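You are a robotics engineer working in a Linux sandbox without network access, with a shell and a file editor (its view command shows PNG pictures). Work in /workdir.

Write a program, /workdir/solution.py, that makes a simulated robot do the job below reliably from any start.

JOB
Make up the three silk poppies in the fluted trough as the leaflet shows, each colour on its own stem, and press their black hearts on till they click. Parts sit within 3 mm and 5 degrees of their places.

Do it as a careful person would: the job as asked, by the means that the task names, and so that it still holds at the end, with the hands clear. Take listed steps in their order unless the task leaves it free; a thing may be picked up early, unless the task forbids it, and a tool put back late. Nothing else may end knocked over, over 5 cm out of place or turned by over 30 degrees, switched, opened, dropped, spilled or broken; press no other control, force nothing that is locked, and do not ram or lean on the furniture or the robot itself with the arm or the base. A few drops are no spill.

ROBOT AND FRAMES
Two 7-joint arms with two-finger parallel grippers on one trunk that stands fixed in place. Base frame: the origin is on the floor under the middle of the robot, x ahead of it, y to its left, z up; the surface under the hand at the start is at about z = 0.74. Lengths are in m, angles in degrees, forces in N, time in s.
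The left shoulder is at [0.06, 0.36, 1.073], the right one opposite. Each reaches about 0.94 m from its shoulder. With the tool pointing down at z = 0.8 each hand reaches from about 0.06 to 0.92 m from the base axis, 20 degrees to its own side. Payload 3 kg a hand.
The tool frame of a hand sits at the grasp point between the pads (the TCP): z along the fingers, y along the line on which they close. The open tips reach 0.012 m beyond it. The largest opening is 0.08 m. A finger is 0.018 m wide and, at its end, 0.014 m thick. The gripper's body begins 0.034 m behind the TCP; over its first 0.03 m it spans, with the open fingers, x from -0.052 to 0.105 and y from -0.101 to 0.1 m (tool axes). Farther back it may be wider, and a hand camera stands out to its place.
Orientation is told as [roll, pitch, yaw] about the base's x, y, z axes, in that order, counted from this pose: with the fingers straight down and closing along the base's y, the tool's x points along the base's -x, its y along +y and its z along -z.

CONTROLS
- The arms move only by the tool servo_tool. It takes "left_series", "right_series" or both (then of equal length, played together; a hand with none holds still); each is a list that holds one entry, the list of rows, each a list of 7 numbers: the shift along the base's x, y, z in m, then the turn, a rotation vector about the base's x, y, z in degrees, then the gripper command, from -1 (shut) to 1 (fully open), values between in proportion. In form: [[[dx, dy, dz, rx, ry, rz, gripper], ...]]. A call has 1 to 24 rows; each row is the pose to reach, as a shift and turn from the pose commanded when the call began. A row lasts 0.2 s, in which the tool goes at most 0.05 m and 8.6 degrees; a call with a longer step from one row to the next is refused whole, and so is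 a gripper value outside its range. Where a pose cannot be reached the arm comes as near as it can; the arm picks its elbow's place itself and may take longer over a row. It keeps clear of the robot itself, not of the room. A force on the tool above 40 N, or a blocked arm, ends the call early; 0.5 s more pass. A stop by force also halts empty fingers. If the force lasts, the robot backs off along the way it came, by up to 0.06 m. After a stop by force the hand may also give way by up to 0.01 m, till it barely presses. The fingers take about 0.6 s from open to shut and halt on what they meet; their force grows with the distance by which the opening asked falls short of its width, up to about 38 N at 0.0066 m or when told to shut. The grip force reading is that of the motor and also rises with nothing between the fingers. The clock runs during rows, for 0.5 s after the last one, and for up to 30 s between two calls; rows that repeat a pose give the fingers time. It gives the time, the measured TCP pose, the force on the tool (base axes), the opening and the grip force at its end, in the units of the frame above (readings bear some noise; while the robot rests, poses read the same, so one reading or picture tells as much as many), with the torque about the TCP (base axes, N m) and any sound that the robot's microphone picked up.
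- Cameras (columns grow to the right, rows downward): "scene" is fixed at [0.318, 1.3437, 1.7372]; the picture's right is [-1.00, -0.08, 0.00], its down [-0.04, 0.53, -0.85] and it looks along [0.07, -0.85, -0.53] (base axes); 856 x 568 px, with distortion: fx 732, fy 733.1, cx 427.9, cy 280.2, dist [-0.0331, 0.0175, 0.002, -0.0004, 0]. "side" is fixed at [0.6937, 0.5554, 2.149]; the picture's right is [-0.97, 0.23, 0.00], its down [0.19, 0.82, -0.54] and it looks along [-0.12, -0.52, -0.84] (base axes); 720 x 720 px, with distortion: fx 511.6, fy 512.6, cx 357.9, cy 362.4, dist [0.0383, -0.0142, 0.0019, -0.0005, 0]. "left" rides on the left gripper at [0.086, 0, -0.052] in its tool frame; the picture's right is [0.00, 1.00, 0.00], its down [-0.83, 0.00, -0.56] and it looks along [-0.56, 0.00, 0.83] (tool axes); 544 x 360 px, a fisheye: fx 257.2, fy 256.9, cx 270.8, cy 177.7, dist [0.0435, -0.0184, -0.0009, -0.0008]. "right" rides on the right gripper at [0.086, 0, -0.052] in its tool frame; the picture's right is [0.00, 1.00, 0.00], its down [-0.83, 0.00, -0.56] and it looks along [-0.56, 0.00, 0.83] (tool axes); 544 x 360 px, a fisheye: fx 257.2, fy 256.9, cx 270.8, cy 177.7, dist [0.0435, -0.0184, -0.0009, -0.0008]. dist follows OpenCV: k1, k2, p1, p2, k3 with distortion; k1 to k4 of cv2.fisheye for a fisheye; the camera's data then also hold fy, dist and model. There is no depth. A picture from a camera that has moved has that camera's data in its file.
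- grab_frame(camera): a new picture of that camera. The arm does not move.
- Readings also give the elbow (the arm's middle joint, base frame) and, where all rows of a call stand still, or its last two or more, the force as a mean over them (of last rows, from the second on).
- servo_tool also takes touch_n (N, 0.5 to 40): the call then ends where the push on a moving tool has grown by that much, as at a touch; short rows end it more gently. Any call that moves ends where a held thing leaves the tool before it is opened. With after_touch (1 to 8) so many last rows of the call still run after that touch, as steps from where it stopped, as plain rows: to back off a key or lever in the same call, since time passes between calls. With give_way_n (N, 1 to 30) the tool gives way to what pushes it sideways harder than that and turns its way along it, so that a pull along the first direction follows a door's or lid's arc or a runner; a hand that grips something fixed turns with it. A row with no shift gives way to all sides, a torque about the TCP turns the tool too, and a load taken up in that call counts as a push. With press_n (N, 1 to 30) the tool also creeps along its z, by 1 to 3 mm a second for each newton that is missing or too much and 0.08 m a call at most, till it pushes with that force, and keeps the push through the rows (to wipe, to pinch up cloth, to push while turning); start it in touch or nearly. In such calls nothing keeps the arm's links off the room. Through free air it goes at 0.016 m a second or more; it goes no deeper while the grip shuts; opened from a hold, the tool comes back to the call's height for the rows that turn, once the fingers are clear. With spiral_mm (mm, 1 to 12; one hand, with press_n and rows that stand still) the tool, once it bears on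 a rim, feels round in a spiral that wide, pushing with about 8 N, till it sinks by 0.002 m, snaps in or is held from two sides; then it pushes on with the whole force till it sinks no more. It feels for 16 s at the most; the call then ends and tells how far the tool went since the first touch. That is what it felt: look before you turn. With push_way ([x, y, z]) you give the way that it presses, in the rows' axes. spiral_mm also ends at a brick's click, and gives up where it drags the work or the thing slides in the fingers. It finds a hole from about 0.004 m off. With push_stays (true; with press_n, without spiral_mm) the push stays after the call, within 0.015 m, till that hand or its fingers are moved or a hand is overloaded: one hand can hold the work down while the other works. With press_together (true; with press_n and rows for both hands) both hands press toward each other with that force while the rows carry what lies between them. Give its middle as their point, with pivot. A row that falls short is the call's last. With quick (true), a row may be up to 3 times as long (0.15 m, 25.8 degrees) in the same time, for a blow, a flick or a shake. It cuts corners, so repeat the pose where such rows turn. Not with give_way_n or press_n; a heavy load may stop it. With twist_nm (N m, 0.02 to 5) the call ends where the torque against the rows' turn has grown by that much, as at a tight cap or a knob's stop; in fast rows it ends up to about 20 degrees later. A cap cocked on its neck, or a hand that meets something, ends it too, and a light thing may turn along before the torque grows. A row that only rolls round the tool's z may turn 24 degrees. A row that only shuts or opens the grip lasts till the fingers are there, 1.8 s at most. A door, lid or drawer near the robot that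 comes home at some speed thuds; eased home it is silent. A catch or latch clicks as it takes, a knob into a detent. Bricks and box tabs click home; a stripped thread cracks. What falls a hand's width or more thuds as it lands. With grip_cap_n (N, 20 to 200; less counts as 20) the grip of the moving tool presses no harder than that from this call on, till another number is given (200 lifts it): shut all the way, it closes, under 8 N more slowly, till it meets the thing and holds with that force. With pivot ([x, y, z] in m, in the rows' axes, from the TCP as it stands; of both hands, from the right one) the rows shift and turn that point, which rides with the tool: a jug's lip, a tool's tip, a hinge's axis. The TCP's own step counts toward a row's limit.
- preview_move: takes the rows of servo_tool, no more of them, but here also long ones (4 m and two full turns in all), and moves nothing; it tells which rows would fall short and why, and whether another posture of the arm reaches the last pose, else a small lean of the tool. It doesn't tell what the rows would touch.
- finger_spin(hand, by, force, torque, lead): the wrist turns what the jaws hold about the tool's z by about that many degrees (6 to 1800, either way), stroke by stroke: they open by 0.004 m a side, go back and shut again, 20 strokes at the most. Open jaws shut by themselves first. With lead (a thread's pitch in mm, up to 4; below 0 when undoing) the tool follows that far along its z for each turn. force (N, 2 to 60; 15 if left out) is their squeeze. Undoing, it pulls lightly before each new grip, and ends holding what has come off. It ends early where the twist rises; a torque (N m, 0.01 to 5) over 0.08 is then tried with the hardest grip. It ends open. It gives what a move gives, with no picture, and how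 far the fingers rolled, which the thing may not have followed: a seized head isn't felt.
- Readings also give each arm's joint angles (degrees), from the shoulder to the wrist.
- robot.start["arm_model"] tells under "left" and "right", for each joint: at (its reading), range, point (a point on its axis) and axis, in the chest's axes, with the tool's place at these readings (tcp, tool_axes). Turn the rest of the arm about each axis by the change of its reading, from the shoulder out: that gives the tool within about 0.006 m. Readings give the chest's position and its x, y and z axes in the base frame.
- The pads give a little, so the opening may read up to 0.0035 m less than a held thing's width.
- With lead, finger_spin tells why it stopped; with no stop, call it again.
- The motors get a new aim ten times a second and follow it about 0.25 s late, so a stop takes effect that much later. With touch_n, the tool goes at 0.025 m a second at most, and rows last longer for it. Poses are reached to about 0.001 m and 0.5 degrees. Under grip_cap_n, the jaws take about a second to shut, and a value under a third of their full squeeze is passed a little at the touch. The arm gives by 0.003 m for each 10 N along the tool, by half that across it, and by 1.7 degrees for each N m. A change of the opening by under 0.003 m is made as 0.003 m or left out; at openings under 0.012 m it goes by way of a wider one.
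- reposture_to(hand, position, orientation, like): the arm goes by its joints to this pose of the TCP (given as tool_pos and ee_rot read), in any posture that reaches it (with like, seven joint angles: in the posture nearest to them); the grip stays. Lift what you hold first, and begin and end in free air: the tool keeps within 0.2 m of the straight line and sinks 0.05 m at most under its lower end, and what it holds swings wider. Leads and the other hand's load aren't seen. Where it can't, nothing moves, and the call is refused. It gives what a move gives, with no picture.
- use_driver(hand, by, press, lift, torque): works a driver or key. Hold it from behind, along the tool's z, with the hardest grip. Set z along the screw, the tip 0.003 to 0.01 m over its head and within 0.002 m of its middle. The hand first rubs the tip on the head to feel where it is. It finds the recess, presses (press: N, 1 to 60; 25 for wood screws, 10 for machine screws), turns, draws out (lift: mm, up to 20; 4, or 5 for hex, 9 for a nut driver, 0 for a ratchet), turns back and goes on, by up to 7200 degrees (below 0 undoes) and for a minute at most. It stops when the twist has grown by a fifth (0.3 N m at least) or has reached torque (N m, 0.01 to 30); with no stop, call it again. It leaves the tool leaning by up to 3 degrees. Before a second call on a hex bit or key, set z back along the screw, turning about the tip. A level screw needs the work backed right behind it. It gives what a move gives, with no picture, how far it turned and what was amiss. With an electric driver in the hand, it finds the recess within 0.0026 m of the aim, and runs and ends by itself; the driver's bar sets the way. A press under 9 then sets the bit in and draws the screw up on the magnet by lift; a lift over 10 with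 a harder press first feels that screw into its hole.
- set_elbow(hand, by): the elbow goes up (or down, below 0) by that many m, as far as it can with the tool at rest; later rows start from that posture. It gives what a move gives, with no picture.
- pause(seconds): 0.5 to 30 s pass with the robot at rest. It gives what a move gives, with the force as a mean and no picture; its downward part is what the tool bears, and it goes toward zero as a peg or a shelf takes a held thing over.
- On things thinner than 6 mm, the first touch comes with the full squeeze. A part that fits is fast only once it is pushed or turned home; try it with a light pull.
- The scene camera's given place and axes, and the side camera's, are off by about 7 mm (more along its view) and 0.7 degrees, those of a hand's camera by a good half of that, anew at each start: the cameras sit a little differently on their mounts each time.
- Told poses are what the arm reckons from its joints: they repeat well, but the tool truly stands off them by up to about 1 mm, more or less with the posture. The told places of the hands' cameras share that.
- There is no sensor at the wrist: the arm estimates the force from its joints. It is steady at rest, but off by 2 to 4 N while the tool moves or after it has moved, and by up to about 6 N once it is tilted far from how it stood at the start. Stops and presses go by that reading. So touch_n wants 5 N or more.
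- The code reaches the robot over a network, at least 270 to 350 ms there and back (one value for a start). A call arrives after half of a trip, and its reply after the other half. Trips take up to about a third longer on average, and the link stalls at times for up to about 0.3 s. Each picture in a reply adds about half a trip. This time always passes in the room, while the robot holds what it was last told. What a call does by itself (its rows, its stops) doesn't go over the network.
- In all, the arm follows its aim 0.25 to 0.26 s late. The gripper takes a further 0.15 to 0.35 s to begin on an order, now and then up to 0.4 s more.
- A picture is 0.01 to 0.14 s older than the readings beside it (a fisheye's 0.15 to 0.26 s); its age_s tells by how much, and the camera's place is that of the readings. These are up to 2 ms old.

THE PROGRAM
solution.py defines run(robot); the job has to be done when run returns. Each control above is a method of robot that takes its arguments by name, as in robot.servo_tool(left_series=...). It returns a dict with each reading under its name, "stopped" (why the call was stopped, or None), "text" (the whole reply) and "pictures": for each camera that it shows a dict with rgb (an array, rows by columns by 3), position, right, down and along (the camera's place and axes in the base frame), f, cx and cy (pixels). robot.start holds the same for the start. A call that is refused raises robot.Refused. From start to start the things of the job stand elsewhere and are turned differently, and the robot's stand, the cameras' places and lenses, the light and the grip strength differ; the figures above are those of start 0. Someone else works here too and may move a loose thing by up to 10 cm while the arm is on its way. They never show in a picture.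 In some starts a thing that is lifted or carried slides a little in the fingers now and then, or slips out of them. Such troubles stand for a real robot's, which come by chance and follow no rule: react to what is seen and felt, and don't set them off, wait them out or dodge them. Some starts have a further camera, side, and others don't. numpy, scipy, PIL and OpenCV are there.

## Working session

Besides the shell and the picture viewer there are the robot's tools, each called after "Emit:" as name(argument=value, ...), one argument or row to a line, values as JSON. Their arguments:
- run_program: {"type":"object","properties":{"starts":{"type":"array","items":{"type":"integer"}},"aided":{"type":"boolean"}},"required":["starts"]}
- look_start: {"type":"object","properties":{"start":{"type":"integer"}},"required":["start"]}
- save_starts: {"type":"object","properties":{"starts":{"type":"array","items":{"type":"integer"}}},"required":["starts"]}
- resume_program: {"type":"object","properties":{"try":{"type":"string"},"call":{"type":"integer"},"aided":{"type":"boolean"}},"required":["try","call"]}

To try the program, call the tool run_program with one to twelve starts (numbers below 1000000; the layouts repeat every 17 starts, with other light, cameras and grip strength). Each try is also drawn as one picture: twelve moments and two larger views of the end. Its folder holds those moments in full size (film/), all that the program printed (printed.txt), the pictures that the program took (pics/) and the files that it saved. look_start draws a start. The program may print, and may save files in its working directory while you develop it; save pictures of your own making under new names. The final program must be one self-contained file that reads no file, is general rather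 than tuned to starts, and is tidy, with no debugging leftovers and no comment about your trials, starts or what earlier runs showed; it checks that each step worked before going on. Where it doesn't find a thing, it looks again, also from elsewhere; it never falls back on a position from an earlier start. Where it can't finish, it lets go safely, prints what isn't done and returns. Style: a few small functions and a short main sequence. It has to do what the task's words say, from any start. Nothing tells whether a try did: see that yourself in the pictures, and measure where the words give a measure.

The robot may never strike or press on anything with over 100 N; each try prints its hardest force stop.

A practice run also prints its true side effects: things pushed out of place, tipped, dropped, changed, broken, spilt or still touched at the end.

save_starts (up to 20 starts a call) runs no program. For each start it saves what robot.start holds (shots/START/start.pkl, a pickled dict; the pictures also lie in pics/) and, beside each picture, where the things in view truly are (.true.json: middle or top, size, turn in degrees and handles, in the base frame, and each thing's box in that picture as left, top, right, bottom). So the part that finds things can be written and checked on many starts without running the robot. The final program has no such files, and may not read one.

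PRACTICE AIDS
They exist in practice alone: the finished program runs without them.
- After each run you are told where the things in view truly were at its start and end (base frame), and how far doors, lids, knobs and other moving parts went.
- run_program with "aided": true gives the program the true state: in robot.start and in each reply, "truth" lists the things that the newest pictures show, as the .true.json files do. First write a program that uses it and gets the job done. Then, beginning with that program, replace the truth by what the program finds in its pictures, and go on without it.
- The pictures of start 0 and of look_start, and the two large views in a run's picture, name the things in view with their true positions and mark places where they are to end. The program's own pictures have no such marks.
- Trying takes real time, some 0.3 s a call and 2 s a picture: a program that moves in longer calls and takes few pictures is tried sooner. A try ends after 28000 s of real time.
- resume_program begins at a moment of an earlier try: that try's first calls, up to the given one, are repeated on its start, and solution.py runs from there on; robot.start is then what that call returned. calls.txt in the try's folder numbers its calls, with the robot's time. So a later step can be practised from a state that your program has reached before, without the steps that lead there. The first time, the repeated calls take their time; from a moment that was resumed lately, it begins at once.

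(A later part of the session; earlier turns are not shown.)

Emit:
run_program(
  starts=[390,391,392,393,394,395,396,397,398,399],
  aided=true,
)

```text
start 390: the program ran to its end; ended at 1995 s after 954 calls; force stops 0; side effects: none; picture: runs/051_start390/film.png
truly, at the start (base frame, m): fluted trough middle [0.743, -0.048, 0.767], turned -86.0 degrees; short stem middle [0.86, 0.198, 0.812], turned -90.0 degrees; leaf pair middle [0.651, 0.064, 0.748], turned -74.0 degrees; flower calyx middle [0.675, 0.19, 0.744], turned -40.0 degrees; wide petal ring middle [0.88, -0.234, 0.748], turned -57.0 degrees; small petal cup middle [0.706, -0.401, 0.751], turned -66.0 degrees; long stem middle [0.86, 0.299, 0.842], turned -90.0 degrees; leaf pair middle [0.631, 0.253, 0.748], turned -57.0 degrees; flower calyx middle [0.795, 0.206, 0.744], turned -54.0 degrees; wide petal ring middle [0.788, -0.349, 0.748], turned -32.0 degrees; small petal cup middle [0.653, -0.21, 0.751], turned -12.0 degrees; medium stem middle [0.86, 0.247, 0.827], turned -90.0 degrees; leaf pair middle [0.776, 0.371, 0.748], turned -7.0 degrees; flower calyx middle [0.719, 0.178, 0.744], turned -27.0 degrees; wide petal ring middle [0.846, -0.146, 0.748], turned -12.0 degrees; small petal cup middle [0.75, -0.269, 0.751], turned 5.0 degrees
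truly, at the end (base frame, m): fluted trough middle [0.743, -0.047, 0.767], turned -86.0 degrees; short stem middle [0.737, 0.038, 0.826], turned -100.0 degrees; leaf pair middle [0.738, 0.038, 0.83], turned 107.0 degrees; flower calyx middle [0.746, -0.051, 0.931], turned -131.0 degrees; wide petal ring middle [0.88, -0.234, 0.748], turned -57.0 degrees; small petal cup middle [0.706, -0.401, 0.751], turned -66.0 degrees; long stem middle [0.744, -0.049, 0.856], turned -118.0 degrees; leaf pair middle [0.744, -0.049, 0.854], turned -62.0 degrees; flower calyx middle [0.752, -0.134, 0.901], turned -130.0 degrees; wide petal ring middle [0.746, -0.051, 0.944], turned -15.0 degrees; small petal cup middle [0.746, -0.051, 0.952], turned 20.0 degrees; medium stem middle [0.75, -0.133, 0.841], turned 180.0 degrees; leaf pair middle [0.751, -0.133, 0.842], turned -64.0 degrees; flower calyx middle [0.742, 0.056, 0.801], turned 4.0 degrees; wide petal ring middle [0.753, -0.134, 0.914], turned -16.0 degrees; small petal cup middle [0.753, -0.134, 0.922], turned 91.0 degrees
[113] leaves blue: green leaves is not where it was
[327] leaves red: green leaves is not where it was
[495] calyx red: green calyx is not to be seen
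[516] calyx red: green calyx is not to be seen
[538] calyx red: green calyx is not to be seen
[560] calyx red: green calyx is not to be seen
[582] calyx red: green calyx is not to be seen
[604] calyx red: green calyx is not to be seen
[633] calyx red: green calyx is not where it seemed to be
[633] Not done: calyx red.
[665] ring blue: trough was in way and has been slid aside
[847] heart blue: black heart is not where it seemed to be
JUDGE b:-3-2-3 d5 c:-1-1-2 d5 r:-12??
calls 954 sim 1994.2 real 2943 me lo sh le(0.7,0) leX le(-1.5,0) <leaves> E0 _ le(-0.4,0.6) <calyx> E0 ca E0 ca DEAD SLIDE ri ri cu cu <heart> E0 he(-1.2,0) E0 he SLIDE

start 391: the program ran to its end; ended at 2872 s after 1405 calls; force stops 0; side effects: none; picture: runs/051_start391/film.png
truly, at the start (base frame, m): fluted trough middle [0.754, -0.054, 0.767], turned -71.0 degrees; short stem middle [0.86, 0.198, 0.812], turned -90.0 degrees; leaf pair middle [0.802, 0.16, 0.748], turned -65.0 degrees; flower calyx middle [0.645, 0.033, 0.744], turned -36.0 degrees; wide petal ring middle [0.875, -0.28, 0.748], turned -72.0 degrees; small petal cup middle [0.784, -0.439, 0.751], turned -49.0 degrees; long stem middle [0.86, 0.299, 0.842], turned -90.0 degrees; leaf pair middle [0.784, 0.252, 0.748], turned -49.0 degrees; flower calyx middle [0.642, 0.237, 0.744], turned -45.0 degrees; wide petal ring middle [0.774, -0.328, 0.748], turned -58.0 degrees; small petal cup middle [0.626, -0.242, 0.751], turned -56.0 degrees; medium stem middle [0.86, 0.247, 0.827], turned -90.0 degrees; leaf pair middle [0.851, 0.37, 0.748], turned 28.0 degrees; flower calyx middle [0.686, 0.237, 0.744], turned -30.0 degrees; wide petal ring middle [0.882, -0.156, 0.748], turned -39.0 degrees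; small petal cup middle [0.582, -0.315, 0.751], turned -9.0 degrees
truly, at the end (base frame, m): fluted trough middle [0.752, -0.057, 0.767], turned -73.0 degrees; short stem middle [0.727, 0.024, 0.826], turned -115.0 degrees; leaf pair middle [0.727, 0.024, 0.83], turned -47.0 degrees; flower calyx middle [0.765, -0.062, 0.801], turned 72.0 degrees; wide petal ring middle [0.875, -0.28, 0.748], turned -72.0 degrees; small petal cup middle [0.784, -0.439, 0.751], turned -49.0 degrees; long stem middle [0.752, -0.057, 0.856], turned -139.0 degrees; leaf pair middle [0.777, -0.138, 0.842], turned -52.0 degrees; flower calyx middle [0.752, -0.057, 0.931], turned -74.0 degrees; wide petal ring middle [0.934, -0.023, 0.748], turned 14.0 degrees; small petal cup middle [0.626, -0.242, 0.751], turned -56.0 degrees; medium stem middle [0.777, -0.138, 0.841], turned -174.0 degrees; leaf pair middle [0.752, -0.057, 0.854], turned -12.0 degrees; flower calyx middle [0.777, -0.138, 0.901], turned 25.0 degrees; wide petal ring middle [0.777, -0.138, 0.914], turned -7.0 degrees; small petal cup middle [0.777, -0.138, 0.922], turned -180.0 degrees
[119] stem cream: left arm fell short
[149] stem cream: green long stem is not where it was
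[163] stem cream: green long stem is not to be seen
[202] stem cream: trough was in way and has been slid aside
[266] stem cream: green long stem has left fingers
[813] calyx red: green calyx is not to be seen
[835] calyx red: green calyx is not to be seen
[857] calyx red: green calyx is not to be seen
[879] calyx red: green calyx is not to be seen
[901] calyx red: green calyx is not to be seen
[931] calyx red: green calyx is not where it seemed to be
[963] calyx red: green calyx is not where it seemed to be
[963] Not done: calyx red.
[1000] ring blue: trough was in way and has been slid aside
[1033] ring blue: right arm stopped: stopped in row 3 (right hand): held thing 
[1035] ring blue: blue ring has left fingers
[1129] ring cream: cream ring is not to be seen
[1151] ring cream: cream ring is not to be seen
[1173] ring cream: cream ring is not to be seen
[1195] ring cream: cream ring is not to be seen
[1217] ring cream: cream ring is not to be seen
[1239] ring cream: cream ring is not to be seen
[1239] Not done: ring cream.
JUDGE b:-4-6+1 d0 c:+36?? r:+1??
calls 1405 sim 2871.5 real 3552 me loX loX loX loX lo E1 SLIDE E1 _ E1 E1 _ E1 lo sh _ leX le(1.9,-0.6) <leaves> E0 le(-0.4,0.6) E0 le(-0.4,0.6) <calyx> E0 _ ca E0 ca(1.2,0) DEAD SLIDE E0 ri <ring> DEAD <cup> E1 _ E0 cu he SLIDE

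start 392: the program ran to its end; ended at 2020 s after 1043 calls; force stops 0; side effects: none; picture: runs/051_start392/film.png
truly, at the start (base frame, m): fluted trough middle [0.799, -0.043, 0.767], turned -76.0 degrees; short stem middle [0.86, 0.198, 0.812], turned -90.0 degrees; leaf pair middle [0.776, 0.145, 0.748], turned -75.0 degrees; flower calyx middle [0.719, 0.172, 0.744], turned -102.0 degrees; wide petal ring middle [0.874, -0.225, 0.748], turned -92.0 degrees; small petal cup middle [0.607, -0.33, 0.751], turned -54.0 degrees; long stem middle [0.86, 0.299, 0.842], turned -90.0 degrees; leaf pair middle [0.8, 0.265, 0.748], turned -13.0 degrees; flower calyx middle [0.647, 0.251, 0.744], turned -2.0 degrees; wide petal ring middle [0.781, -0.43, 0.748], turned -58.0 degrees; small petal cup middle [0.673, -0.206, 0.751], turned -12.0 degrees; medium stem middle [0.86, 0.247, 0.827], turned -90.0 degrees; leaf pair middle [0.768, 0.363, 0.748], turned -12.0 degrees; flower calyx middle [0.689, 0.315, 0.744], turned 4.0 degrees; wide petal ring middle [0.797, -0.245, 0.748], turned 6.0 degrees; small petal cup middle [0.678, -0.371, 0.751], turned -5.0 degrees
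truly, at the end (base frame, m): fluted trough middle [0.799, -0.043, 0.767], turned -76.0 degrees; short stem middle [0.778, 0.039, 0.826], turned -104.0 degrees; leaf pair middle [0.801, -0.042, 0.854], turned -72.0 degrees; flower calyx middle [0.82, -0.125, 0.901], turned -65.0 degrees; wide petal ring middle [0.778, 0.039, 0.884], turned -4.0 degrees; small petal cup middle [0.778, 0.039, 0.892], turned -112.0 degrees; long stem middle [0.801, -0.042, 0.856], turned -113.0 degrees; leaf pair middle [0.778, 0.039, 0.83], turned -53.0 degrees; flower calyx middle [0.778, 0.039, 0.871], turned -14.0 degrees; wide petal ring middle [0.804, -0.042, 0.944], turned -74.0 degrees; small petal cup middle [0.804, -0.042, 0.952], turned -40.0 degrees; medium stem middle [0.819, -0.125, 0.841], turned -171.0 degrees; leaf pair middle [0.819, -0.126, 0.842], turned -51.0 degrees; flower calyx middle [0.804, -0.042, 0.931], turned 155.0 degrees; wide petal ring middle [0.819, -0.125, 0.914], turned -76.0 degrees; small petal cup middle [0.819, -0.125, 0.922], turned 103.0 degrees
[239] leaves cream: green leaves is not where it seemed to be
[715] ring red: red ring is not where it seemed to be
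JUDGE b:+0+0-1 d1 c:-21+2+0 d5 r:-2+0+0 d1
calls 1043 sim 2019.0 real 2920 me me lo sh _ le(-0.4,0.6) <leaves> E0 le E0 leX le ca(-1.2,0) <calyx> E0 caX ca E0 ca(-1.2,0) ri riX ri _ <ring> E1 _ E1 _ E0 ri <cup> E0 cu cu cu he <heart> E0 he E0 he

start 393: the program ran to its end; ended at 1800 s after 849 calls; force stops 0; side effects: none; picture: runs/051_start393/film.png
truly, at the start (base frame, m): fluted trough middle [0.777, -0.034, 0.767], turned -91.0 degrees; short stem middle [0.86, 0.198, 0.812], turned -90.0 degrees; leaf pair middle [0.8, 0.159, 0.748], turned -62.0 degrees; flower calyx middle [0.709, 0.18, 0.744], turned -92.0 degrees; wide petal ring middle [0.84, -0.313, 0.748], turned -72.0 degrees; small petal cup middle [0.672, -0.437, 0.751], turned -42.0 degrees; long stem middle [0.86, 0.299, 0.842], turned -90.0 degrees; leaf pair middle [0.745, 0.275, 0.748], turned -5.0 degrees; flower calyx middle [0.589, 0.167, 0.744], turned -13.0 degrees; wide petal ring middle [0.785, -0.446, 0.748], turned -54.0 degrees; small petal cup middle [0.622, -0.138, 0.751], turned -49.0 degrees; medium stem middle [0.86, 0.247, 0.827], turned -90.0 degrees; leaf pair middle [0.873, 0.38, 0.748], turned -3.0 degrees; flower calyx middle [0.811, 0.26, 0.744], turned -11.0 degrees; wide petal ring middle [0.77, -0.206, 0.748], turned -11.0 degrees; small petal cup middle [0.666, -0.284, 0.751], turned 6.0 degrees
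truly, at the end (base frame, m): fluted trough middle [0.777, -0.034, 0.767], turned -91.0 degrees; short stem middle [0.779, 0.051, 0.826], turned -114.0 degrees; leaf pair middle [0.779, 0.051, 0.83], turned 113.0 degrees; flower calyx middle [0.767, 0.01, 0.796], turned -115.0 degrees; wide petal ring middle [0.84, -0.313, 0.748], turned -72.0 degrees; small petal cup middle [0.672, -0.437, 0.751], turned -42.0 degrees; long stem middle [0.775, -0.036, 0.856], turned -106.0 degrees; leaf pair middle [0.775, -0.119, 0.842], turned -67.0 degrees; flower calyx middle [0.775, -0.119, 0.901], turned -43.0 degrees; wide petal ring middle [0.773, -0.039, 0.944], turned -19.0 degrees; small petal cup middle [0.772, -0.039, 0.952], turned -56.0 degrees; medium stem middle [0.775, -0.119, 0.841], turned 174.0 degrees; leaf pair middle [0.775, -0.037, 0.854], turned -68.0 degrees; flower calyx middle [0.773, -0.038, 0.931], turned -34.0 degrees; wide petal ring middle [0.775, -0.119, 0.914], turned -19.0 degrees; small petal cup middle [0.775, -0.119, 0.922], turned 90.0 degrees
[406] calyx red: green calyx is not to be seen
[427] calyx red: green calyx is not to be seen
[458] calyx red: green calyx is not where it seemed to be
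[470] calyx red: left arm fell short
[481] calyx red: left arm fell short
[492] calyx red: left arm fell short
[517] calyx red: green calyx is not to be seen
[517] Not done: calyx red.
JUDGE b:-1+0+1 d1 c:-2+0-1 d7 r:-1??
calls 849 sim 1799.5 real 2614 me lo sh le le <leaves> E1 _ E1 _ E0 le caX ca <calyx> E0 ca(1.2,0) DEAD ri <ring> E0 ri cu <cup> E0 cu he <heart> E0 he

start 394: the program ran to its end; ended at 1484 s after 631 calls; force stops 0; side effects: none; picture: runs/051_start394/film.png
truly, at the start (base frame, m): fluted trough middle [0.731, -0.046, 0.767], turned -102.0 degrees; short stem middle [0.86, 0.198, 0.812], turned -90.0 degrees; leaf pair middle [0.76, 0.159, 0.748], turned -63.0 degrees; flower calyx middle [0.673, 0.182, 0.744], turned -81.0 degrees; wide petal ring middle [0.822, -0.33, 0.748], turned -73.0 degrees; small petal cup middle [0.611, -0.379, 0.751], turned -54.0 degrees; long stem middle [0.86, 0.299, 0.842], turned -90.0 degrees; leaf pair middle [0.754, 0.245, 0.748], turned -14.0 degrees; flower calyx middle [0.628, 0.179, 0.744], turned 0.0 degrees; wide petal ring middle [0.84, -0.448, 0.748], turned -62.0 degrees; small petal cup middle [0.608, -0.112, 0.751], turned -4.0 degrees; medium stem middle [0.86, 0.247, 0.827], turned -90.0 degrees; leaf pair middle [0.657, 0.348, 0.748], turned 5.0 degrees; flower calyx middle [0.773, 0.302, 0.744], turned -15.0 degrees; wide petal ring middle [0.78, -0.239, 0.748], turned -34.0 degrees; small petal cup middle [0.659, -0.304, 0.751], turned 34.0 degrees
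truly, at the end (base frame, m): fluted trough middle [0.731, -0.046, 0.767], turned -102.0 degrees; short stem middle [0.748, 0.037, 0.826], turned -126.0 degrees; leaf pair middle [0.731, -0.046, 0.854], turned -78.0 degrees; flower calyx middle [0.731, -0.046, 0.931], turned -50.0 degrees; wide petal ring middle [0.784, -0.32, 0.748], turned -8.0 degrees; small petal cup middle [0.611, -0.379, 0.751], turned -54.0 degrees; long stem middle [0.731, -0.047, 0.856], turned -116.0 degrees; leaf pair middle [0.748, 0.037, 0.83], turned -75.0 degrees; flower calyx middle [0.713, -0.129, 0.901], turned 2.0 degrees; wide petal ring middle [0.731, -0.047, 0.944], turned -29.0 degrees; small petal cup middle [0.608, -0.112, 0.751], turned -4.0 degrees; medium stem middle [0.714, -0.13, 0.841], turned -165.0 degrees; leaf pair middle [0.714, -0.13, 0.842], turned -78.0 degrees; flower calyx middle [0.748, 0.037, 0.871], turned 10.0 degrees; wide petal ring middle [0.714, -0.129, 0.914], turned -31.0 degrees; small petal cup middle [0.659, -0.304, 0.751], turned 34.0 degrees
[500] ring red: there is no room to put red ring anywhere
[508] ring red: there is no room to put red ring anywhere
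[514] ring red: there is no room to put red ring anywhere
[520] ring red: there is no room to put red ring anywhere
[526] ring red: there is no room to put red ring anywhere
[532] ring red: there is no room to put red ring anywhere
[532] Not done: ring red.
[538] cup blue: there is no room to put red ring anywhere
[544] cup blue: there is no room to put red ring anywhere
[550] cup blue: there is no room to put red ring anywhere
[556] cup blue: there is no room to put red ring anywhere
[562] cup blue: there is no room to put red ring anywhere
[568] cup blue: there is no room to put red ring anywhere
[574] cup blue: there is no room to put red ring anywhere
[574] Not done: cup blue.
[580] cup cream: there is no room to put red ring anywhere
[586] cup cream: there is no room to put red ring anywhere
[592] cup cream: there is no room to put red ring anywhere
[598] cup cream: there is no room to put red ring anywhere
[604] cup cream: there is no room to put red ring anywhere
[610] cup cream: there is no room to put red ring anywhere
[616] cup cream: there is no room to put red ring anywhere
[616] Not done: cup cream.
JUDGE b:-1-1? c:-1+1? r:+2??
calls 631 sim 1483.2 real 2538 me lo sh le(-0.7,0) le <leaves> E0 le <calyx> E0 ca E0 ca(-1.2,0) E0 ca ri ri <ring> E1 DEAD DEAD DEAD _

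start 395: the program ran to its end; ended at 2130 s after 969 calls; force stops 0; side effects: none; picture: runs/051_start395/film.png
truly, at the start (base frame, m): fluted trough middle [0.767, -0.054, 0.767], turned -68.0 degrees; short stem middle [0.86, 0.198, 0.812], turned -90.0 degrees; leaf pair middle [0.781, 0.148, 0.748], turned -86.0 degrees; flower calyx middle [0.694, 0.153, 0.744], turned -97.0 degrees; wide petal ring middle [0.854, -0.303, 0.748], turned -90.0 degrees; small petal cup middle [0.676, -0.389, 0.751], turned -99.0 degrees; long stem middle [0.86, 0.299, 0.842], turned -90.0 degrees; leaf pair middle [0.798, 0.226, 0.748], turned -30.0 degrees; flower calyx middle [0.822, 0.103, 0.744], turned -9.0 degrees; wide petal ring middle [0.879, -0.433, 0.748], turned -61.0 degrees; small petal cup middle [0.626, -0.226, 0.751], turned -38.0 degrees; medium stem middle [0.86, 0.247, 0.827], turned -90.0 degrees; leaf pair middle [0.726, 0.377, 0.748], turned 4.0 degrees; flower calyx middle [0.8, 0.278, 0.744], turned -5.0 degrees; wide petal ring middle [0.759, -0.27, 0.748], turned -10.0 degrees; small petal cup middle [0.592, -0.326, 0.751], turned 14.0 degrees
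truly, at the end (base frame, m): fluted trough middle [0.767, -0.054, 0.767], turned -68.0 degrees; short stem middle [0.735, 0.025, 0.826], turned -106.0 degrees; leaf pair middle [0.767, -0.054, 0.854], turned -43.0 degrees; flower calyx middle [0.767, -0.054, 0.931], turned -101.0 degrees; wide petal ring middle [0.854, -0.303, 0.748], turned -90.0 degrees; small petal cup middle [0.676, -0.389, 0.751], turned -99.0 degrees; long stem middle [0.767, -0.054, 0.856], turned -112.0 degrees; leaf pair middle [0.735, 0.025, 0.83], turned -43.0 degrees; flower calyx middle [0.824, 0.105, 0.744], turned -9.0 degrees; wide petal ring middle [0.767, -0.054, 0.944], turned 4.0 degrees; small petal cup middle [0.767, -0.053, 0.952], turned -35.0 degrees; medium stem middle [0.799, -0.133, 0.841], turned 175.0 degrees; leaf pair middle [0.798, -0.133, 0.842], turned -43.0 degrees; flower calyx middle [0.735, 0.025, 0.871], turned 73.0 degrees; wide petal ring middle [0.759, -0.27, 0.748], turned -10.0 degrees; small petal cup middle [0.592, -0.326, 0.751], turned 14.0 degrees
[305] calyx blue: left hand has no clear way
[335] calyx blue: left hand has no clear way
[364] calyx blue: left hand has no clear way
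[394] calyx blue: left hand has no clear way
[424] calyx blue: left hand has no clear way
[453] calyx blue: left hand has no clear way
[453] Not done: calyx blue.
[483] calyx cream: left hand has no clear way
[513] calyx cream: left hand has no clear way
[612] ring cream: cream ring is not where it was
[708] ring red: red ring is not where it seemed to be
[737] ring red: red ring is not where it seemed to be
[760] ring red: red ring is not to be seen
[782] ring red: red ring is not to be seen
[810] ring red: red ring is not where it seemed to be
[840] ring red: red ring is not where it seemed to be
[840] Not done: ring red.
JUDGE b:+0?? c:+0+0-3 d1 r:+0??
calls 969 sim 2129.4 real 2901 me lo sh le(-0.7,0) <leaves> E0 le(0.7,0) E0 le(-0.7,0) <calyx> E0 E0 E0 E0 E0 E0 DEAD E0 E0 E0 ca E0 ca ri <ring> DEAD cu <heart> E0 he

start 396: the program ran to its end; ended at 2167 s after 1034 calls; force stops 0; side effects: none; picture: runs/051_start396/film.png
truly, at the start (base frame, m): fluted trough middle [0.721, -0.039, 0.767], turned -87.0 degrees; short stem middle [0.86, 0.198, 0.812], turned -90.0 degrees; leaf pair middle [0.808, 0.081, 0.748], turned -69.0 degrees; flower calyx middle [0.655, 0.184, 0.744], turned -92.0 degrees; wide petal ring middle [0.815, -0.313, 0.748], turned -75.0 degrees; small petal cup middle [0.692, -0.405, 0.751], turned -89.0 degrees; long stem middle [0.86, 0.299, 0.842], turned -90.0 degrees; leaf pair middle [0.785, 0.22, 0.748], turned -17.0 degrees; flower calyx middle [0.569, 0.168, 0.744], turned -19.0 degrees; wide petal ring middle [0.853, -0.422, 0.748], turned -19.0 degrees; small petal cup middle [0.584, -0.208, 0.751], turned -48.0 degrees; medium stem middle [0.86, 0.247, 0.827], turned -90.0 degrees; leaf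 pair middle [0.785, 0.352, 0.748], turned 25.0 degrees; flower calyx middle [0.648, 0.274, 0.744], turned -30.0 degrees; wide petal ring middle [0.874, -0.193, 0.748], turned 27.0 degrees; small petal cup middle [0.699, -0.346, 0.751], turned -15.0 degrees
truly, at the end (base frame, m): fluted trough middle [0.715, -0.04, 0.767], turned -87.0 degrees; short stem middle [0.71, 0.045, 0.826], turned -115.0 degrees; leaf pair middle [0.71, 0.045, 0.83], turned -58.0 degrees; flower calyx middle [0.711, 0.044, 0.871], turned -157.0 degrees; wide petal ring middle [0.711, 0.045, 0.884], turned 129.0 degrees; small petal cup middle [0.717, -0.135, 0.934], turned -112.0 degrees; long stem middle [0.718, -0.038, 0.856], turned -121.0 degrees; leaf pair middle [0.718, -0.127, 0.842], turned -68.0 degrees; flower calyx middle [0.717, -0.128, 0.901], turned -12.0 degrees; wide petal ring middle [0.72, -0.035, 0.944], turned 56.0 degrees; small petal cup middle [0.721, -0.034, 0.952], turned -52.0 degrees; medium stem middle [0.719, -0.127, 0.841], turned 162.0 degrees; leaf pair middle [0.718, -0.037, 0.854], turned -64.0 degrees; flower calyx middle [0.72, -0.035, 0.931], turned -79.0 degrees; wide petal ring middle [0.717, -0.129, 0.914], turned -160.0 degrees; small petal cup middle [0.717, -0.13, 0.922], turned -52.0 degrees
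[212] leaves cream: trough was in way and has been slid aside
[485] ring blue: trough was in way and has been slid aside
[723] cup red: red cup is not to be seen
[745] cup red: red cup is not to be seen
[767] cup red: red cup is not to be seen
[789] cup red: red cup is not to be seen
[811] cup red: red cup is not to be seen
[833] cup red: red cup is not to be seen
[833] Not done: cup red.
[876] heart blue: deep green tip for heart is not where it was
[891] heart blue: deep green tip for heart is not where it was
[950] heart blue: deep green tip for heart is not where it was
[965] heart blue: deep green tip for heart is not where it was
[980] heart blue: deep green tip for heart is not where it was
[995] heart blue: deep green tip for heart is not where it was
[995] Not done: heart blue.
JUDGE b:-6-1+11 d10 c:-2-1-1 d8 r:+4+0?
calls 1034 sim 2165.9 real 3080 meX me(-1.2,0) lo sh le(0.7,0) <leaves> E0 SLIDE E0 le E0 le(-1.5,0) ca <calyx> E0 ca E0 ca(-1.2,0) SLIDE <ring> E0 ri ri ri cu cu <cup> DEAD <heart> E0 DEAD he SLIDE

start 397: the program ran to its end; ended at 1685 s after 838 calls; force stops 0; side effects: none; picture: runs/051_start397/film.png
truly, at the start (base frame, m): fluted trough middle [0.782, -0.044, 0.767], turned -91.0 degrees; short stem middle [0.86, 0.198, 0.812], turned -90.0 degrees; leaf pair middle [0.794, 0.134, 0.748], turned -91.0 degrees; flower calyx middle [0.714, 0.056, 0.744], turned -87.0 degrees; wide petal ring middle [0.829, -0.309, 0.748], turned -79.0 degrees; small petal cup middle [0.609, -0.425, 0.751], turned -86.0 degrees; long stem middle [0.86, 0.299, 0.842], turned -90.0 degrees; leaf pair middle [0.804, 0.249, 0.748], turned -64.0 degrees; flower calyx middle [0.715, 0.231, 0.744], turned -60.0 degrees; wide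 petal ring middle [0.897, -0.43, 0.748], turned -33.0 degrees; small petal cup middle [0.615, -0.184, 0.751], turned -51.0 degrees; medium stem middle [0.86, 0.247, 0.827], turned -90.0 degrees; leaf pair middle [0.787, 0.397, 0.748], turned 4.0 degrees; flower calyx middle [0.594, 0.176, 0.744], turned -10.0 degrees; wide petal ring middle [0.811, -0.212, 0.748], turned -3.0 degrees; small petal cup middle [0.653, -0.262, 0.751], turned -13.0 degrees
truly, at the end (base frame, m): fluted trough middle [0.782, -0.044, 0.767], turned -91.0 degrees; short stem middle [0.783, 0.041, 0.826], turned -114.0 degrees; leaf pair middle [0.781, -0.043, 0.854], turned -67.0 degrees; flower calyx middle [0.781, -0.043, 0.931], turned -101.0 degrees; wide petal ring middle [0.829, -0.309, 0.748], turned -79.0 degrees; small petal cup middle [0.609, -0.425, 0.751], turned -86.0 degrees; long stem middle [0.781, -0.043, 0.856], turned -112.0 degrees; leaf pair middle [0.783, 0.042, 0.83], turned -50.0 degrees; flower calyx middle [0.765, 0.012, 0.796], turned -39.0 degrees; wide petal ring middle [0.781, -0.043, 0.944], turned 51.0 degrees; small petal cup middle [0.781, -0.043, 0.952], turned -55.0 degrees; medium stem middle [0.781, -0.129, 0.841], turned 178.0 degrees; leaf pair middle [0.781, -0.128, 0.842], turned -58.0 degrees; flower calyx middle [0.781, -0.128, 0.901], turned -28.0 degrees; wide petal ring middle [0.781, -0.128, 0.914], turned -19.0 degrees; small petal cup middle [0.781, -0.128, 0.922], turned 90.0 degrees
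[431] calyx red: green calyx is not to be seen
[461] calyx red: green calyx is not where it seemed to be
[493] calyx red: green calyx is not where it seemed to be
[515] calyx red: green calyx is not to be seen
[537] calyx red: green calyx is not to be seen
[567] calyx red: green calyx is not where it seemed to be
[589] calyx red: green calyx is not to be seen
[589] Not done: calyx red.
JUDGE b:+8+0+1 d1 c:-1-2+0 d1 r:+16??
calls 838 sim 1684.6 real 2465 me lo sh le(-0.7,0) leX le(0.7,0) <leaves> E0 le(-1.5,0) ca(-1.2,0) <calyx> E0 ca(-1.2,0) DEAD ri ri(1.2,0) cu(-1.2,0) cu he(-1.2,0) <heart> E0 he

start 398: the program ran to its end; ended at 2191 s after 957 calls; force stops 0; side effects: none; picture: runs/051_start398/film.png
truly, at the start (base frame, m): fluted trough middle [0.742, -0.038, 0.767], turned -111.0 degrees; short stem middle [0.86, 0.198, 0.812], turned -90.0 degrees; leaf pair middle [0.783, 0.144, 0.748], turned -83.0 degrees; flower calyx middle [0.613, 0.05, 0.744], turned -59.0 degrees; wide petal ring middle [0.872, -0.288, 0.748], turned -55.0 degrees; small petal cup middle [0.722, -0.438, 0.751], turned -86.0 degrees; long stem middle [0.86, 0.299, 0.842], turned -90.0 degrees; leaf pair middle [0.761, 0.216, 0.748], turned 0.0 degrees; flower calyx middle [0.693, 0.157, 0.744], turned -48.0 degrees; wide petal ring middle [0.756, -0.318, 0.748], turned -48.0 degrees; small petal cup middle [0.662, -0.232, 0.751], turned -29.0 degrees; medium stem middle [0.86, 0.247, 0.827], turned -90.0 degrees; leaf pair middle [0.734, 0.396, 0.748], turned 18.0 degrees; flower calyx middle [0.747, 0.31, 0.744], turned 21.0 degrees; wide petal ring middle [0.779, -0.227, 0.748], turned -3.0 degrees; small petal cup middle [0.574, -0.331, 0.751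], turned 6.0 degrees
truly, at the end (base frame, m): fluted trough middle [0.741, -0.038, 0.767], turned -111.0 degrees; short stem middle [0.771, 0.042, 0.826], turned -134.0 degrees; leaf pair middle [0.741, -0.038, 0.854], turned -85.0 degrees; flower calyx middle [0.732, -0.109, 0.796], turned -24.0 degrees; wide petal ring middle [0.872, -0.288, 0.748], turned -55.0 degrees; small petal cup middle [0.722, -0.438, 0.751], turned -86.0 degrees; long stem middle [0.741, -0.038, 0.856], turned -116.0 degrees; leaf pair middle [0.662, -0.02, 0.748], turned 116.0 degrees; flower calyx middle [0.693, 0.157, 0.744], turned -48.0 degrees; wide petal ring middle [0.756, -0.318, 0.748], turned -48.0 degrees; small petal cup middle [0.662, -0.232, 0.751], turned -29.0 degrees; medium stem middle [0.711, -0.115, 0.841], turned -165.0 degrees; leaf pair middle [0.711, -0.114, 0.842], turned -86.0 degrees; flower calyx middle [0.71, -0.113, 0.901], turned 30.0 degrees; wide petal ring middle [0.71, -0.112, 0.914], turned -39.0 degrees; small petal cup middle [0.71, -0.112, 0.922], turned -2.0 degrees
[376] leaves red: green leaves is not to be seen
[398] leaves red: green leaves is not to be seen
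[420] leaves red: green leaves is not to be seen
[442] leaves red: green leaves is not to be seen
[464] leaves red: green leaves is not to be seen
[486] leaves red: green leaves is not to be seen
[508] leaves red: green leaves is not to be seen
[508] Not done: leaves red.
[605] calyx cream: green calyx is not to be seen
[635] calyx cream: green calyx is not where it seemed to be
[658] calyx cream: green calyx is not to be seen
[680] calyx cream: green calyx is not to be seen
[702] calyx cream: green calyx is not to be seen
[724] calyx cream: green calyx is not to be seen
[752] calyx cream: green calyx is not where it seemed to be
[752] Not done: calyx cream.
[886] heart blue: trough was in way and has been slid aside
JUDGE b:+0+0+1 d5 c:+1?? r:???
calls 957 sim 2190.1 real 3103 me lo sh leX le(-1.1,0.6) <leaves> E0 leX le(-1.1,0.6) DEAD <calyx> E0 ca DEAD ri cu <heart> E0 SLIDE E0 he SLIDE

start 399: the program ran to its end; ended at 3304 s after 1574 calls; force stops 0; side effects: none; picture: runs/051_start399/film.png
truly, at the start (base frame, m): fluted trough middle [0.75, -0.033, 0.767], turned -103.0 degrees; short stem middle [0.86, 0.198, 0.812], turned -90.0 degrees; leaf pair middle [0.765, 0.154, 0.748], turned -70.0 degrees; flower calyx middle [0.582, 0.125, 0.744], turned -60.0 degrees; wide petal ring middle [0.887, -0.284, 0.748], turned -107.0 degrees; small petal cup middle [0.584, -0.434, 0.751], turned -87.0 degrees; long stem middle [0.86, 0.299, 0.842], turned -90.0 degrees; leaf pair middle [0.786, 0.241, 0.748], turned -33.0 degrees; flower calyx middle [0.682, 0.129, 0.744], turned -10.0 degrees; wide petal ring middle [0.867, -0.455, 0.748], turned -25.0 degrees; small petal cup middle [0.596, -0.165, 0.751], turned -7.0 degrees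; medium stem middle [0.86, 0.247, 0.827], turned -90.0 degrees; leaf pair middle [0.744, 0.382, 0.748], turned 7.0 degrees; flower calyx middle [0.721, 0.298, 0.744], turned 8.0 degrees; wide petal ring middle [0.778, -0.217, 0.748], turned 11.0 degrees; small petal cup middle [0.8, -0.375, 0.751], turned 37.0 degrees
truly, at the end (base frame, m): fluted trough middle [0.75, -0.033, 0.767], turned -103.0 degrees; short stem middle [0.77, 0.05, 0.826], turned -130.0 degrees; leaf pair middle [0.752, -0.035, 0.854], turned -55.0 degrees; flower calyx middle [0.77, 0.05, 0.871], turned -105.0 degrees; wide petal ring middle [0.77, 0.049, 0.884], turned -175.0 degrees; small petal cup middle [0.699, 0.301, 0.751], turned 136.0 degrees; long stem middle [0.752, -0.035, 0.856], turned -111.0 degrees; leaf pair middle [0.77, 0.049, 0.83], turned -79.0 degrees; flower calyx middle [0.753, -0.037, 0.931], turned -20.0 degrees; wide petal ring middle [0.753, -0.037, 0.944], turned 44.0 degrees; small petal cup middle [0.753, -0.038, 0.952], turned 6.0 degrees; medium stem middle [0.731, -0.116, 0.841], turned -177.0 degrees; leaf pair middle [0.731, -0.116, 0.842], turned -77.0 degrees; flower calyx middle [0.731, -0.116, 0.901], turned -75.0 degrees; wide petal ring middle [0.755, -0.097, 0.802], turned -85.0 degrees; small petal cup middle [0.8, -0.375, 0.751], turned 37.0 degrees
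[330] leaves red: green leaves is not where it seemed to be
[621] ring blue: blue ring is not to be seen
[643] ring blue: blue ring is not to be seen
[665] ring blue: blue ring is not to be seen
[687] ring blue: blue ring is not to be seen
[709] ring blue: blue ring is not to be seen
[731] ring blue: blue ring is not to be seen
[731] Not done: ring blue.
[1081] cup red: no grip will do
[1254] cup red: no grip will do
[1432] cup red: no grip will do
mount, flower, step, attempts=7):
                                  ~~~~~~~^^^^^^^^^^^^^^^^^^^^^^^^^^^^^^^^^^^^^^^^^^^^^^^^^^^^^^^^^^^^^^^^^^^
  File "solution.py", line 1514, in persist
    action(bench, *arguments)
    ~~~~~~^^^^^^^^^^^^^^^^^^^
  File "solution.py", line 1555, in mount
    carry(bench, flower, step)
    ~~~~~^^^^^^^^^^^^^^^^^^^^^
  File "solution.py", line 1543, in carry
    pick(bench, things, found)
    ~~~~^^^^^^^^^^^^^^^^^^^^^^
  File "solution.py", line 1244, in pick
    arm, site, seen = grasp(bench, lambda: choose_fetch(bench, things[0]) if lying else choose_grip(bench, things, found))
                      ~~~~~^^^^^^^^^^^^^^^^^^^^^^^^^^^^^^^^^^^^^^^^^^^^^^^^^^^^^^^^^^^^^^^^^^^^^^^^^^^^^^^^^^^^^^^^^^^^^^^
  File "solution.py", line 1227, in grasp
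    views = [view.without(*bench.masks(thing)) if thing.upset else view for view in look_at(bench, arm, site, tool)]
                                                                                    ~~~~~~~^^^^^^^^^^^^^^^^^^^^^^^^
  File "solution.py", line 1109, in look_at
    views.append(arm.look())
                 ~~~~~~~~^^
  File "solution.py", line 596, in look
    picture = self.robot.grab_frame(camera=self.side)["pictures"][self.side]
              ~~~~~~~~~~~~~~~~~~~~~^^^^^^^^^^^^^^^^^^
  File "solution.py", line 1640, in f
    if time.time() - _S['t0'] > 3900: raise RuntimeError('dev watchdog')
                                      ^^^^^^^^^^^^^^^^^^^^^^^^^^^^^^^^^^
RuntimeError: dev watchdog

calls 1574 sim 3303.3 real 3903 me lo sh le(-0.4,0.6) <leaves> E0 leX le(-2.2,0) E0 leX le(-0.7,0) <calyx> E0 ca E0 ca E0 ca <ring> DEAD riX ri _ ri cu _ <cup> E2 _ E2 _ E2 _ E2 _ E2 _ E2 _ E2 _ E2 _ E2 _ E2 _ E2 _ E2 _ E2 _ E2 _ E2 _ E2 _ E2 _ E2 _ E2 _ E2 _ E2 _ E2 _ E2 _ E2 _ E2 _ E2 _ E2
```

```bash
cd /workdir; cat lg.sh tr.py; for s in 390 391 392 393 394 395 396 397 398 399; do echo == $s; grep LETGO runs/051_start$s/log.txt | cut -c1-90; done
```

```text
#!/bin/sh
# lg.sh RUN from to
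awk -F'[[ ]' -v a=$2 -v b=$3 '$2+0>=a && $2+0<=b' runs/$1/log.txt | sed 's/green //; s/the commanded pose now.*//' | cut -c1-${4:-150}
import sys,pickle
T,S=pickle.load(open(f'/workdir/runs/{sys.argv[1]}/truth.pkl','rb')); a,b=map(int,sys.argv[2:4]); keys=sys.argv[4].split(','); zmin=float(sys.argv[5]) if len(sys.argv)>5 else 0
last=None
for c in sorted(T):
    if a<=c<=b:
        t=T[c]; t=t['things'] if isinstance(t,dict) else t
        s=' '.join('%s(%d,%d,%d y%d t%d)'%(x['name'].replace('wide petal ','').replace('small petal ','').replace('flower ','')[:4],*[round(1000*v) for v in x['centre']],x['yaw'],x['tilt']) for x in t if any(k in x['name'] for k in keys) and x['centre'][2]>zmin)
        if s!=last: print(c,s)
        last=s
== 390
[273 496s] LETGO green leaves [669.2, 56.4, 902.2] y-50.3 l165.1
[400 778s] LETGO green calyx [728.6, 51.4, 969.0] y-43.0 l159.7
[814 1717s] LETGO black heart [657.6, 79.5, 993.9] y30.7 l165.0
== 391
[546 1042s] LETGO green leaves [744.4, -3.9, 986.1] y-2.6 l165.0
[690 1326s] LETGO green calyx [692.5, -134.0, 1006.2] y10.6 l159.7
[1106 2215s] LETGO cream ring [694.9, -48.1, 1052.4] y-37.4 l165.2
[1275 2599s] LETGO blue cup [665.6, -132.5, 996.6] y57.6 l165.2
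== 392
[209 386s] LETGO green leaves [798.9, 207.0, 915.6] y-12.2 l159.9
[421 801s] LETGO green calyx [716.2, 117.3, 967.6] y-18.1 l160.1
[641 1220s] LETGO red ring [740.8, -2.1, 983.1] y-34.7 l155.3
[791 1540s] LETGO blue cup [729.2, -268.9, 941.7] y3.1 l169.8
[949 1856s] LETGO black heart [656.9, 200.5, 952.7] y-11.8 l160.0
== 393
[180 344s] LETGO green leaves [796.2, 119.2, 917.9] y-97.6 l174.9
[343 716s] LETGO green calyx [767.0, 9.1, 1028.0] y-22.5 l164.6
[582 1234s] LETGO cream ring [792.0, -191.9, 995.3] y9.0 l170.4
[683 1450s] LETGO cream cup [724.8, -75.7, 990.2] y20.0 l165.0
[787 1681s] LETGO black heart [711.5, 60.4, 1013.7] y-30.3 l164.8
== 394
[183 348s] LETGO green leaves [754.8, 114.1, 953.9] y-50.2 l164.7
[257 528s] LETGO green calyx [750.9, 142.7, 936.9] y-28.7 l165.5
[460 940s] LETGO red ring [799.7, -212.3, 978.1] y12.2 l155.3
== 395
[156 292s] LETGO green leaves [767.1, 73.1, 951.5] y-71.3 l170.1
[275 539s] LETGO green calyx [794.8, 89.8, 956.8] y-24.6 l149.8
[678 1509s] LETGO red ring [852.7, -303.0, 926.5] y27.3 l155.0
[906 2003s] LETGO black heart [751.8, -30.8, 1063.6] y-30.7 l164.8
== 396
[172 309s] LETGO green leaves [767.1, 203.5, 948.5] y-7.5 l165.3
[377 757s] LETGO green calyx [672.8, 127.3, 917.8] y-20.8 l165.0
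[513 1045s] LETGO blue ring [806.7, -171.9, 941.1] y68.9 l160.0
[700 1429s] LETGO red cup [692.9, -174.9, 1011.6] y-37.1 l159.9
[903 1878s] LETGO black heart [637.0, 303.4, 1027.7] y-12.7 l168.0
== 397
[236 421s] LETGO green leaves [801.1, 170.6, 924.2] y-25.7 l165.4
[370 697s] LETGO green calyx [764.8, 12.6, 1030.8] y-31.3 l165.3
[777 1567s] LETGO black heart [607.6, 221.3, 896.7] y-49.3 l164.8
== 398
[235 436s] LETGO green leaves [728.4, 3.9, 1028.6] y-88.5 l165.0
[545 1160s] LETGO green calyx [732.7, -109.4, 1039.7] y5.2 l165.0
[847 1914s] LETGO black heart [701.8, -7.9, 994.2] y-27.4 l164.9
== 399
[167 320s] LETGO green leaves [783.9, 211.9, 897.5] y-29.8 l165.2
[449 836s] LETGO green calyx [653.4, -3.0, 959.7] y-41.4 l165.1
[598 1151s] LETGO blue ring [749.9, -102.9, 1042.3] y38.5 l160.3
[905 1854s] LETGO red cup [728.8, 6.8, 1013.9] y-83.9 l160.2
```

```bash
cd /workdir && ./lg.sh 051_start394 460 510 260 | grep -v lag; python3 tr.py 051_start394 440 500 ring; echo; ./lg.sh 051_start395 275 336 230 | grep -v lag; python3 tr.py 051_start395 270 340 caly
```

```text
[460 940s] LETGO red ring [799.7, -212.3, 978.1] y12.2 l155.3
[460 940s] PRINT ring red: let go
[484 980s] SURVEY trough [730.0, -46.7, 740.0] y-101.8 l0.0 | red ring [822.8, -265.6, 738.4] y61.6 l0.0 A1; blue cup [658.8, -303.4, 739.3] y33.3 l0.0; cream cup [607.0, -112.1, 739.8] y-4.1 l0.0; red cup [610.7, -378.8, 739.6] y14.1 l0.0; black heart [584.5,
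[484 980s] VIEW red ring right [822.5, -266.3, 746.5] y0.0 l0.0 h60 t10 room 20 score 0.8
[490 1002s]  EXAMINE red ring [822.4, -263.8, 738.7] y61.7 l0.0 1
[490 1002s] RIGHT red ring right [822.4, -263.8, 738.7] y61.7 l0.0 h62 t31 room 10 score 6.3
[490 1002s] RIGHT red ring right [822.4, -263.8, 738.7] y61.7 l0.0 h62 t31 room 10 score 6.3
[496 1019s]   locate red ring 3 [822.4, -263.2, 738.6] y132.5 l0.0 d [-0.0, 0.6, -0.0] share 0.55
[500 1027s] PRINT ring red: there is no room to put the red ring anywhere
[508 1055s] SURVEY trough [730.0, -46.7, 740.0] y-101.8 l0.0 | red ring [822.4, -263.2, 740.0] y132.5 l0.0 A2; blue cup [658.8, -303.4, 739.3] y33.3 l0.0; cream cup [607.0, -112.1, 739.8] y-4.1 l0.0; red cup [610.7, -378.8, 739.6] y14.1 l0.0; black heart [584.
[508 1055s] PRINT ring red: there is no room to put the red ring anywhere
443 ring(822,-330,748 y-73 t0) ring(731,-47,944 y-29 t0) ring(714,-129,914 y-31 t0)

[275 539s] LETGO calyx [794.8, 89.8, 956.8] y-24.6 l149.8
[275 539s] PRINT calyx blue: let go
[298 575s] SURVEY trough [764.8, -53.4, 740.0] y-68.0 l0.0 | calyx [823.3, 106.1, 739.1] y-0.4 l0.0 A2; green calyx [794.2, 91.0, 739.1] y-0.5 l0.0 A2; green calyx [692.6, 154.1, 740.0] y0.1 l0.0 A2; blue ring [755.4, -270.2, 738.
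[298 575s] VIEW red ring left [823.3, 106.1, 743.6] y0.0 l0.0 h100 t-40 room 16 score 0.7
[305 602s]  EXAMINE calyx [823.7, 104.5, 738.7] y3.8 l0.0 0
[305 602s] PICK calyx left [823.7, 104.5, 738.7] y3.8 l0.0 h-156 t-10 room 11 score 12.7
[305 602s] PRINT calyx blue: the left hand has no clear way
[327 650s] SURVEY trough [764.8, -53.4, 740.0] y-68.0 l0.0 | calyx [823.3, 106.1, 739.4] y0.5 l0.0 A2; green calyx [794.4, 91.3, 739.4] y-0.8 l0.0 A2; green calyx [692.6, 154.3, 740.4] y2.1 l0.0 A2; blue ring [757.6, -267.9, 739.5
[327 650s] VIEW red ring left [823.3, 106.1, 743.9] y0.0 l0.0 h100 t-40 room 16 score 0.7
[331 676s]    elbow left
[335 680s]  EXAMINE calyx [823.7, 104.7, 738.9] y2.8 l0.0 0
[335 680s] PICK calyx left [823.7, 104.7, 738.9] y2.8 l0.0 h-157 t-10 room 11 score 12.0
[335 680s] PRINT calyx blue: the left hand has no clear way
271 caly(694,153,744 y-97 t0) caly(824,105,744 y-9 t0) caly(800,277,745 y-5 t0)
279 caly(694,153,744 y-97 t0) caly(824,105,744 y-9 t0) caly(795,90,744 y-21 t0)
```

```bash
cd /workdir && ./lg.sh 051_start399 905 1000 200 | grep -v lag; python3 tr.py 051_start399 900 1050 cup; echo; ./lg.sh 051_start395 678 790 200 | grep -v lag; python3 tr.py 051_start395 670 790 ring
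```

```text
[905 1854s] LETGO red cup [728.8, 6.8, 1013.9] y-83.9 l160.2
[905 1854s] PRINT cup red: let go
[927 1890s] SURVEY trough [753.1, -35.5, 740.0] y-103.3 l0.0 | blue ring None; blue cup [798.6, -375.9, 737.0] y37.2 l0.0; red cup [691.7, 53.6, 737.9] y34.4 l0.0 A2; black heart [637.9, 150.8, 740.5]
[927 1890s] VIEW red ring left [691.3, 53.3, 749.7] y0.0 l0.0 h-40 t30 room 15 score 0.8
[934 1913s]  EXAMINE red cup [695.8, 54.2, 738.5] y33.8 l0.0 2
[934 1913s] RIGHT red cup right [695.8, 54.2, 738.5] y33.8 l0.0 h-38 t34 room 1 score -0.5
[934 1913s] PICK red cup left [695.8, 54.2, 738.5] y33.8 l0.0 h-26 t25 room 13 score 6.0
[940 1939s]   locate red cup 3 [695.5, 55.2, 738.7] y-110.2 l0.0 d [-0.3, 1.0, 0.2] share 0.56
[944 1945s]   grip red cup 1 [-2.8, 0.2, -17.2] rot[0.0, 0.1, -83.2] d [0.0, 0.2, -0.5] share 0.41 gap 37.4 sag 0.4
[945 1948s]  DROP [700.0, 300.0, 740.0] y-44.0 l0.0 h39 t25 room 21
[949 1959s] VIEW red ring left [699.7, 300.3, 752.3] y0.0 l0.0 h-0 t-15 room 20 score 0.8
[950 1962s]    elbow left
[955 1968s]    elbow left
[957 1970s]  EXAMINE red cup [700.0, 299.0, 737.4] y44.6 l0.0 2
[957 1970s] RIGHT red cup left [700.0, 299.0, 737.4] y44.6 l0.0 h9 t34 room 1 score -0.5
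[957 1970s] PICK red cup left [700.0, 299.0, 737.4] y44.6 l0.0 h45 t15 room 23 score 6.5
[963 1990s]   locate red cup 3 [699.9, 300.0, 738.3] y99.8 l0.0 d [-0.1, 1.0, 0.9] share 0.69
[967 1996s]   grip red cup 1 [-5.1, -0.1, -17.2] rot[-0.1, 0.0, 53.9] d [0.0, -0.1, -1.3] share 0.38 gap 37.4 sag -1.7
[968 1998s]  DROP [700.0, 300.0, 740.0] y-48.0 l0.0 h-102 t15 room 20
[972 2010s] VIEW red ring left [699.7, 300.4, 752.3] y0.0 l0.0 h-0 t-15 room 20 score 0.8
[973 2012s]    elbow left
[979 2021s]  EXAMINE red cup [701.4, 301.1, 737.4] y60.3 l0.0 2
[979 2021s] RIGHT red cup left [701.4, 301.1, 737.4] y60.3 l0.0 h24 t34 room 1 score -0.5
[979 2021s] PICK red cup left [701.4, 301.1, 737.4] y60.3 l0.0 h-48 t15 room 23 score 6.5
[985 2042s]   locate red cup 3 [701.7, 300.7, 738.4] y77.1 l0.0 d [0.3, -0.4, 1.0] share 0.59
[989 2049s]   grip red cup 1 [-6.0, 0.4, -16.0] rot[0.2, 0.1, 125.7] d [0.0, 0.4, 0.2] share 0.17 gap 35.9 sag -3.0
[990 2051s]  DROP [700.0, 300.0, 740.0] y36.0 l0.0 h-90 t15 room 21
[994 2059s] VIEW red ring left [699.6, 299.8, 752.3] y0.0 l0.0 h-0 t-15 room 20 score 0.8
[1000 2068s]  EXAMINE red cup [699.9, 301.0, 737.8] y12.7 l0.0 2
[1000 2068s] RIGHT red cup left [699.9, 301.0, 737.8] y12.7 l0.0 h13 t34 room 1 score -0.5
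[1000 2068s] PICK red cup left [699.9, 301.0, 737.8] y12.7 l0.0 h-59 t15 room 22 score 6.5
901 cup(630,-41,751 y-68 t0) cup(750,-33,952 y6 t0) cup(800,-375,751 y37 t0)
908 cup(694,55,751 y71 t180) cup(753,-38,952 y6 t1) cup(800,-375,751 y37 t0)
944 cup(695,56,751 y71 t180) cup(753,-38,952 y6 t1) cup(800,-375,751 y37 t0)
967 cup(698,300,751 y136 t180) cup(753,-38,952 y6 t1) cup(800,-375,751 y37 t0)
975 cup(700,302,751 y-11 t180) cup(753,-38,952 y6 t1) cup(800,-375,751 y37 t0)
989 cup(700,301,751 y-12 t180) cup(753,-38,952 y6 t1) cup(800,-375,751 y37 t0)
1010 cup(698,301,751 y-53 t180) cup(753,-38,952 y6 t1) cup(800,-375,751 y37 t0)
1018 cup(699,300,751 y29 t180) cup(753,-38,952 y6 t1) cup(800,-375,751 y37 t0)
1032 cup(699,299,751 y30 t180) cup(753,-38,952 y6 t1) cup(800,-375,751 y37 t0)
1039 cup(698,300,751 y13 t180) cup(753,-38,952 y6 t1) cup(800,-375,751 y37 t0)

[678 1509s] LETGO red ring [852.7, -303.0, 926.5] y27.3 l155.0
[678 1509s] PRINT ring red: let go
[702 1553s] SURVEY trough [764.8, -53.4, 740.0] y-68.0 l0.0 | calyx [822.9, 106.1, 739.1] y0.1 l0.0 A2; blue ring [755.4, -270.3, 738.4] y60.5 l0.0; red ring [674.2, -409.8, 740.0] y50.6 l0.0 A1; blue
[702 1553s] VIEW red ring right [673.8, -410.4, 748.1] y0.0 l0.0 h-0 t-40 room 15 score 0.8
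[708 1576s] PRINT ring red: the red ring is not where it seemed to be
[731 1615s] SURVEY trough [764.8, -53.4, 740.0] y-68.0 l0.0 | calyx [823.5, 106.2, 739.4] y0.3 l0.0 A2; blue ring [755.5, -270.3, 738.6] y60.4 l0.0; red ring [669.6, -395.0, 740.0] y59.7 l0.0 A0; blue
[731 1615s] VIEW red ring right [670.1, -394.3, 748.0] y0.0 l0.0 h-0 t-40 room 17 score 0.8
[737 1637s] PRINT ring red: the red ring is not where it seemed to be
[760 1674s] SURVEY trough [764.8, -53.4, 740.0] y-68.0 l0.0 | calyx [822.5, 105.5, 739.3] y-0.0 l0.0 A2; blue ring [755.3, -270.6, 739.1] y60.6 l0.0; red ring None; blue cup [589.2, -324.9, 739.4] y14
[760 1674s] PRINT ring red: the red ring is not to be seen
[782 1726s] SURVEY trough [764.8, -53.4, 740.0] y-68.0 l0.0 | calyx [823.0, 106.5, 739.2] y-0.2 l0.0 A2; blue ring [755.3, -270.7, 738.8] y60.7 l0.0; red ring None; blue cup [589.4, -325.1, 739.1] y14
[782 1726s] PRINT ring red: the red ring is not to be seen
670 ring(854,-303,748 y-90 t0) ring(767,-54,944 y5 t0) ring(759,-270,748 y-10 t0)
674 ring(854,-303,748 y-89 t0) ring(767,-54,944 y5 t0) ring(759,-270,748 y-10 t0)
683 ring(854,-303,748 y-90 t0) ring(767,-54,944 y5 t0) ring(759,-270,748 y-10 t0)
```

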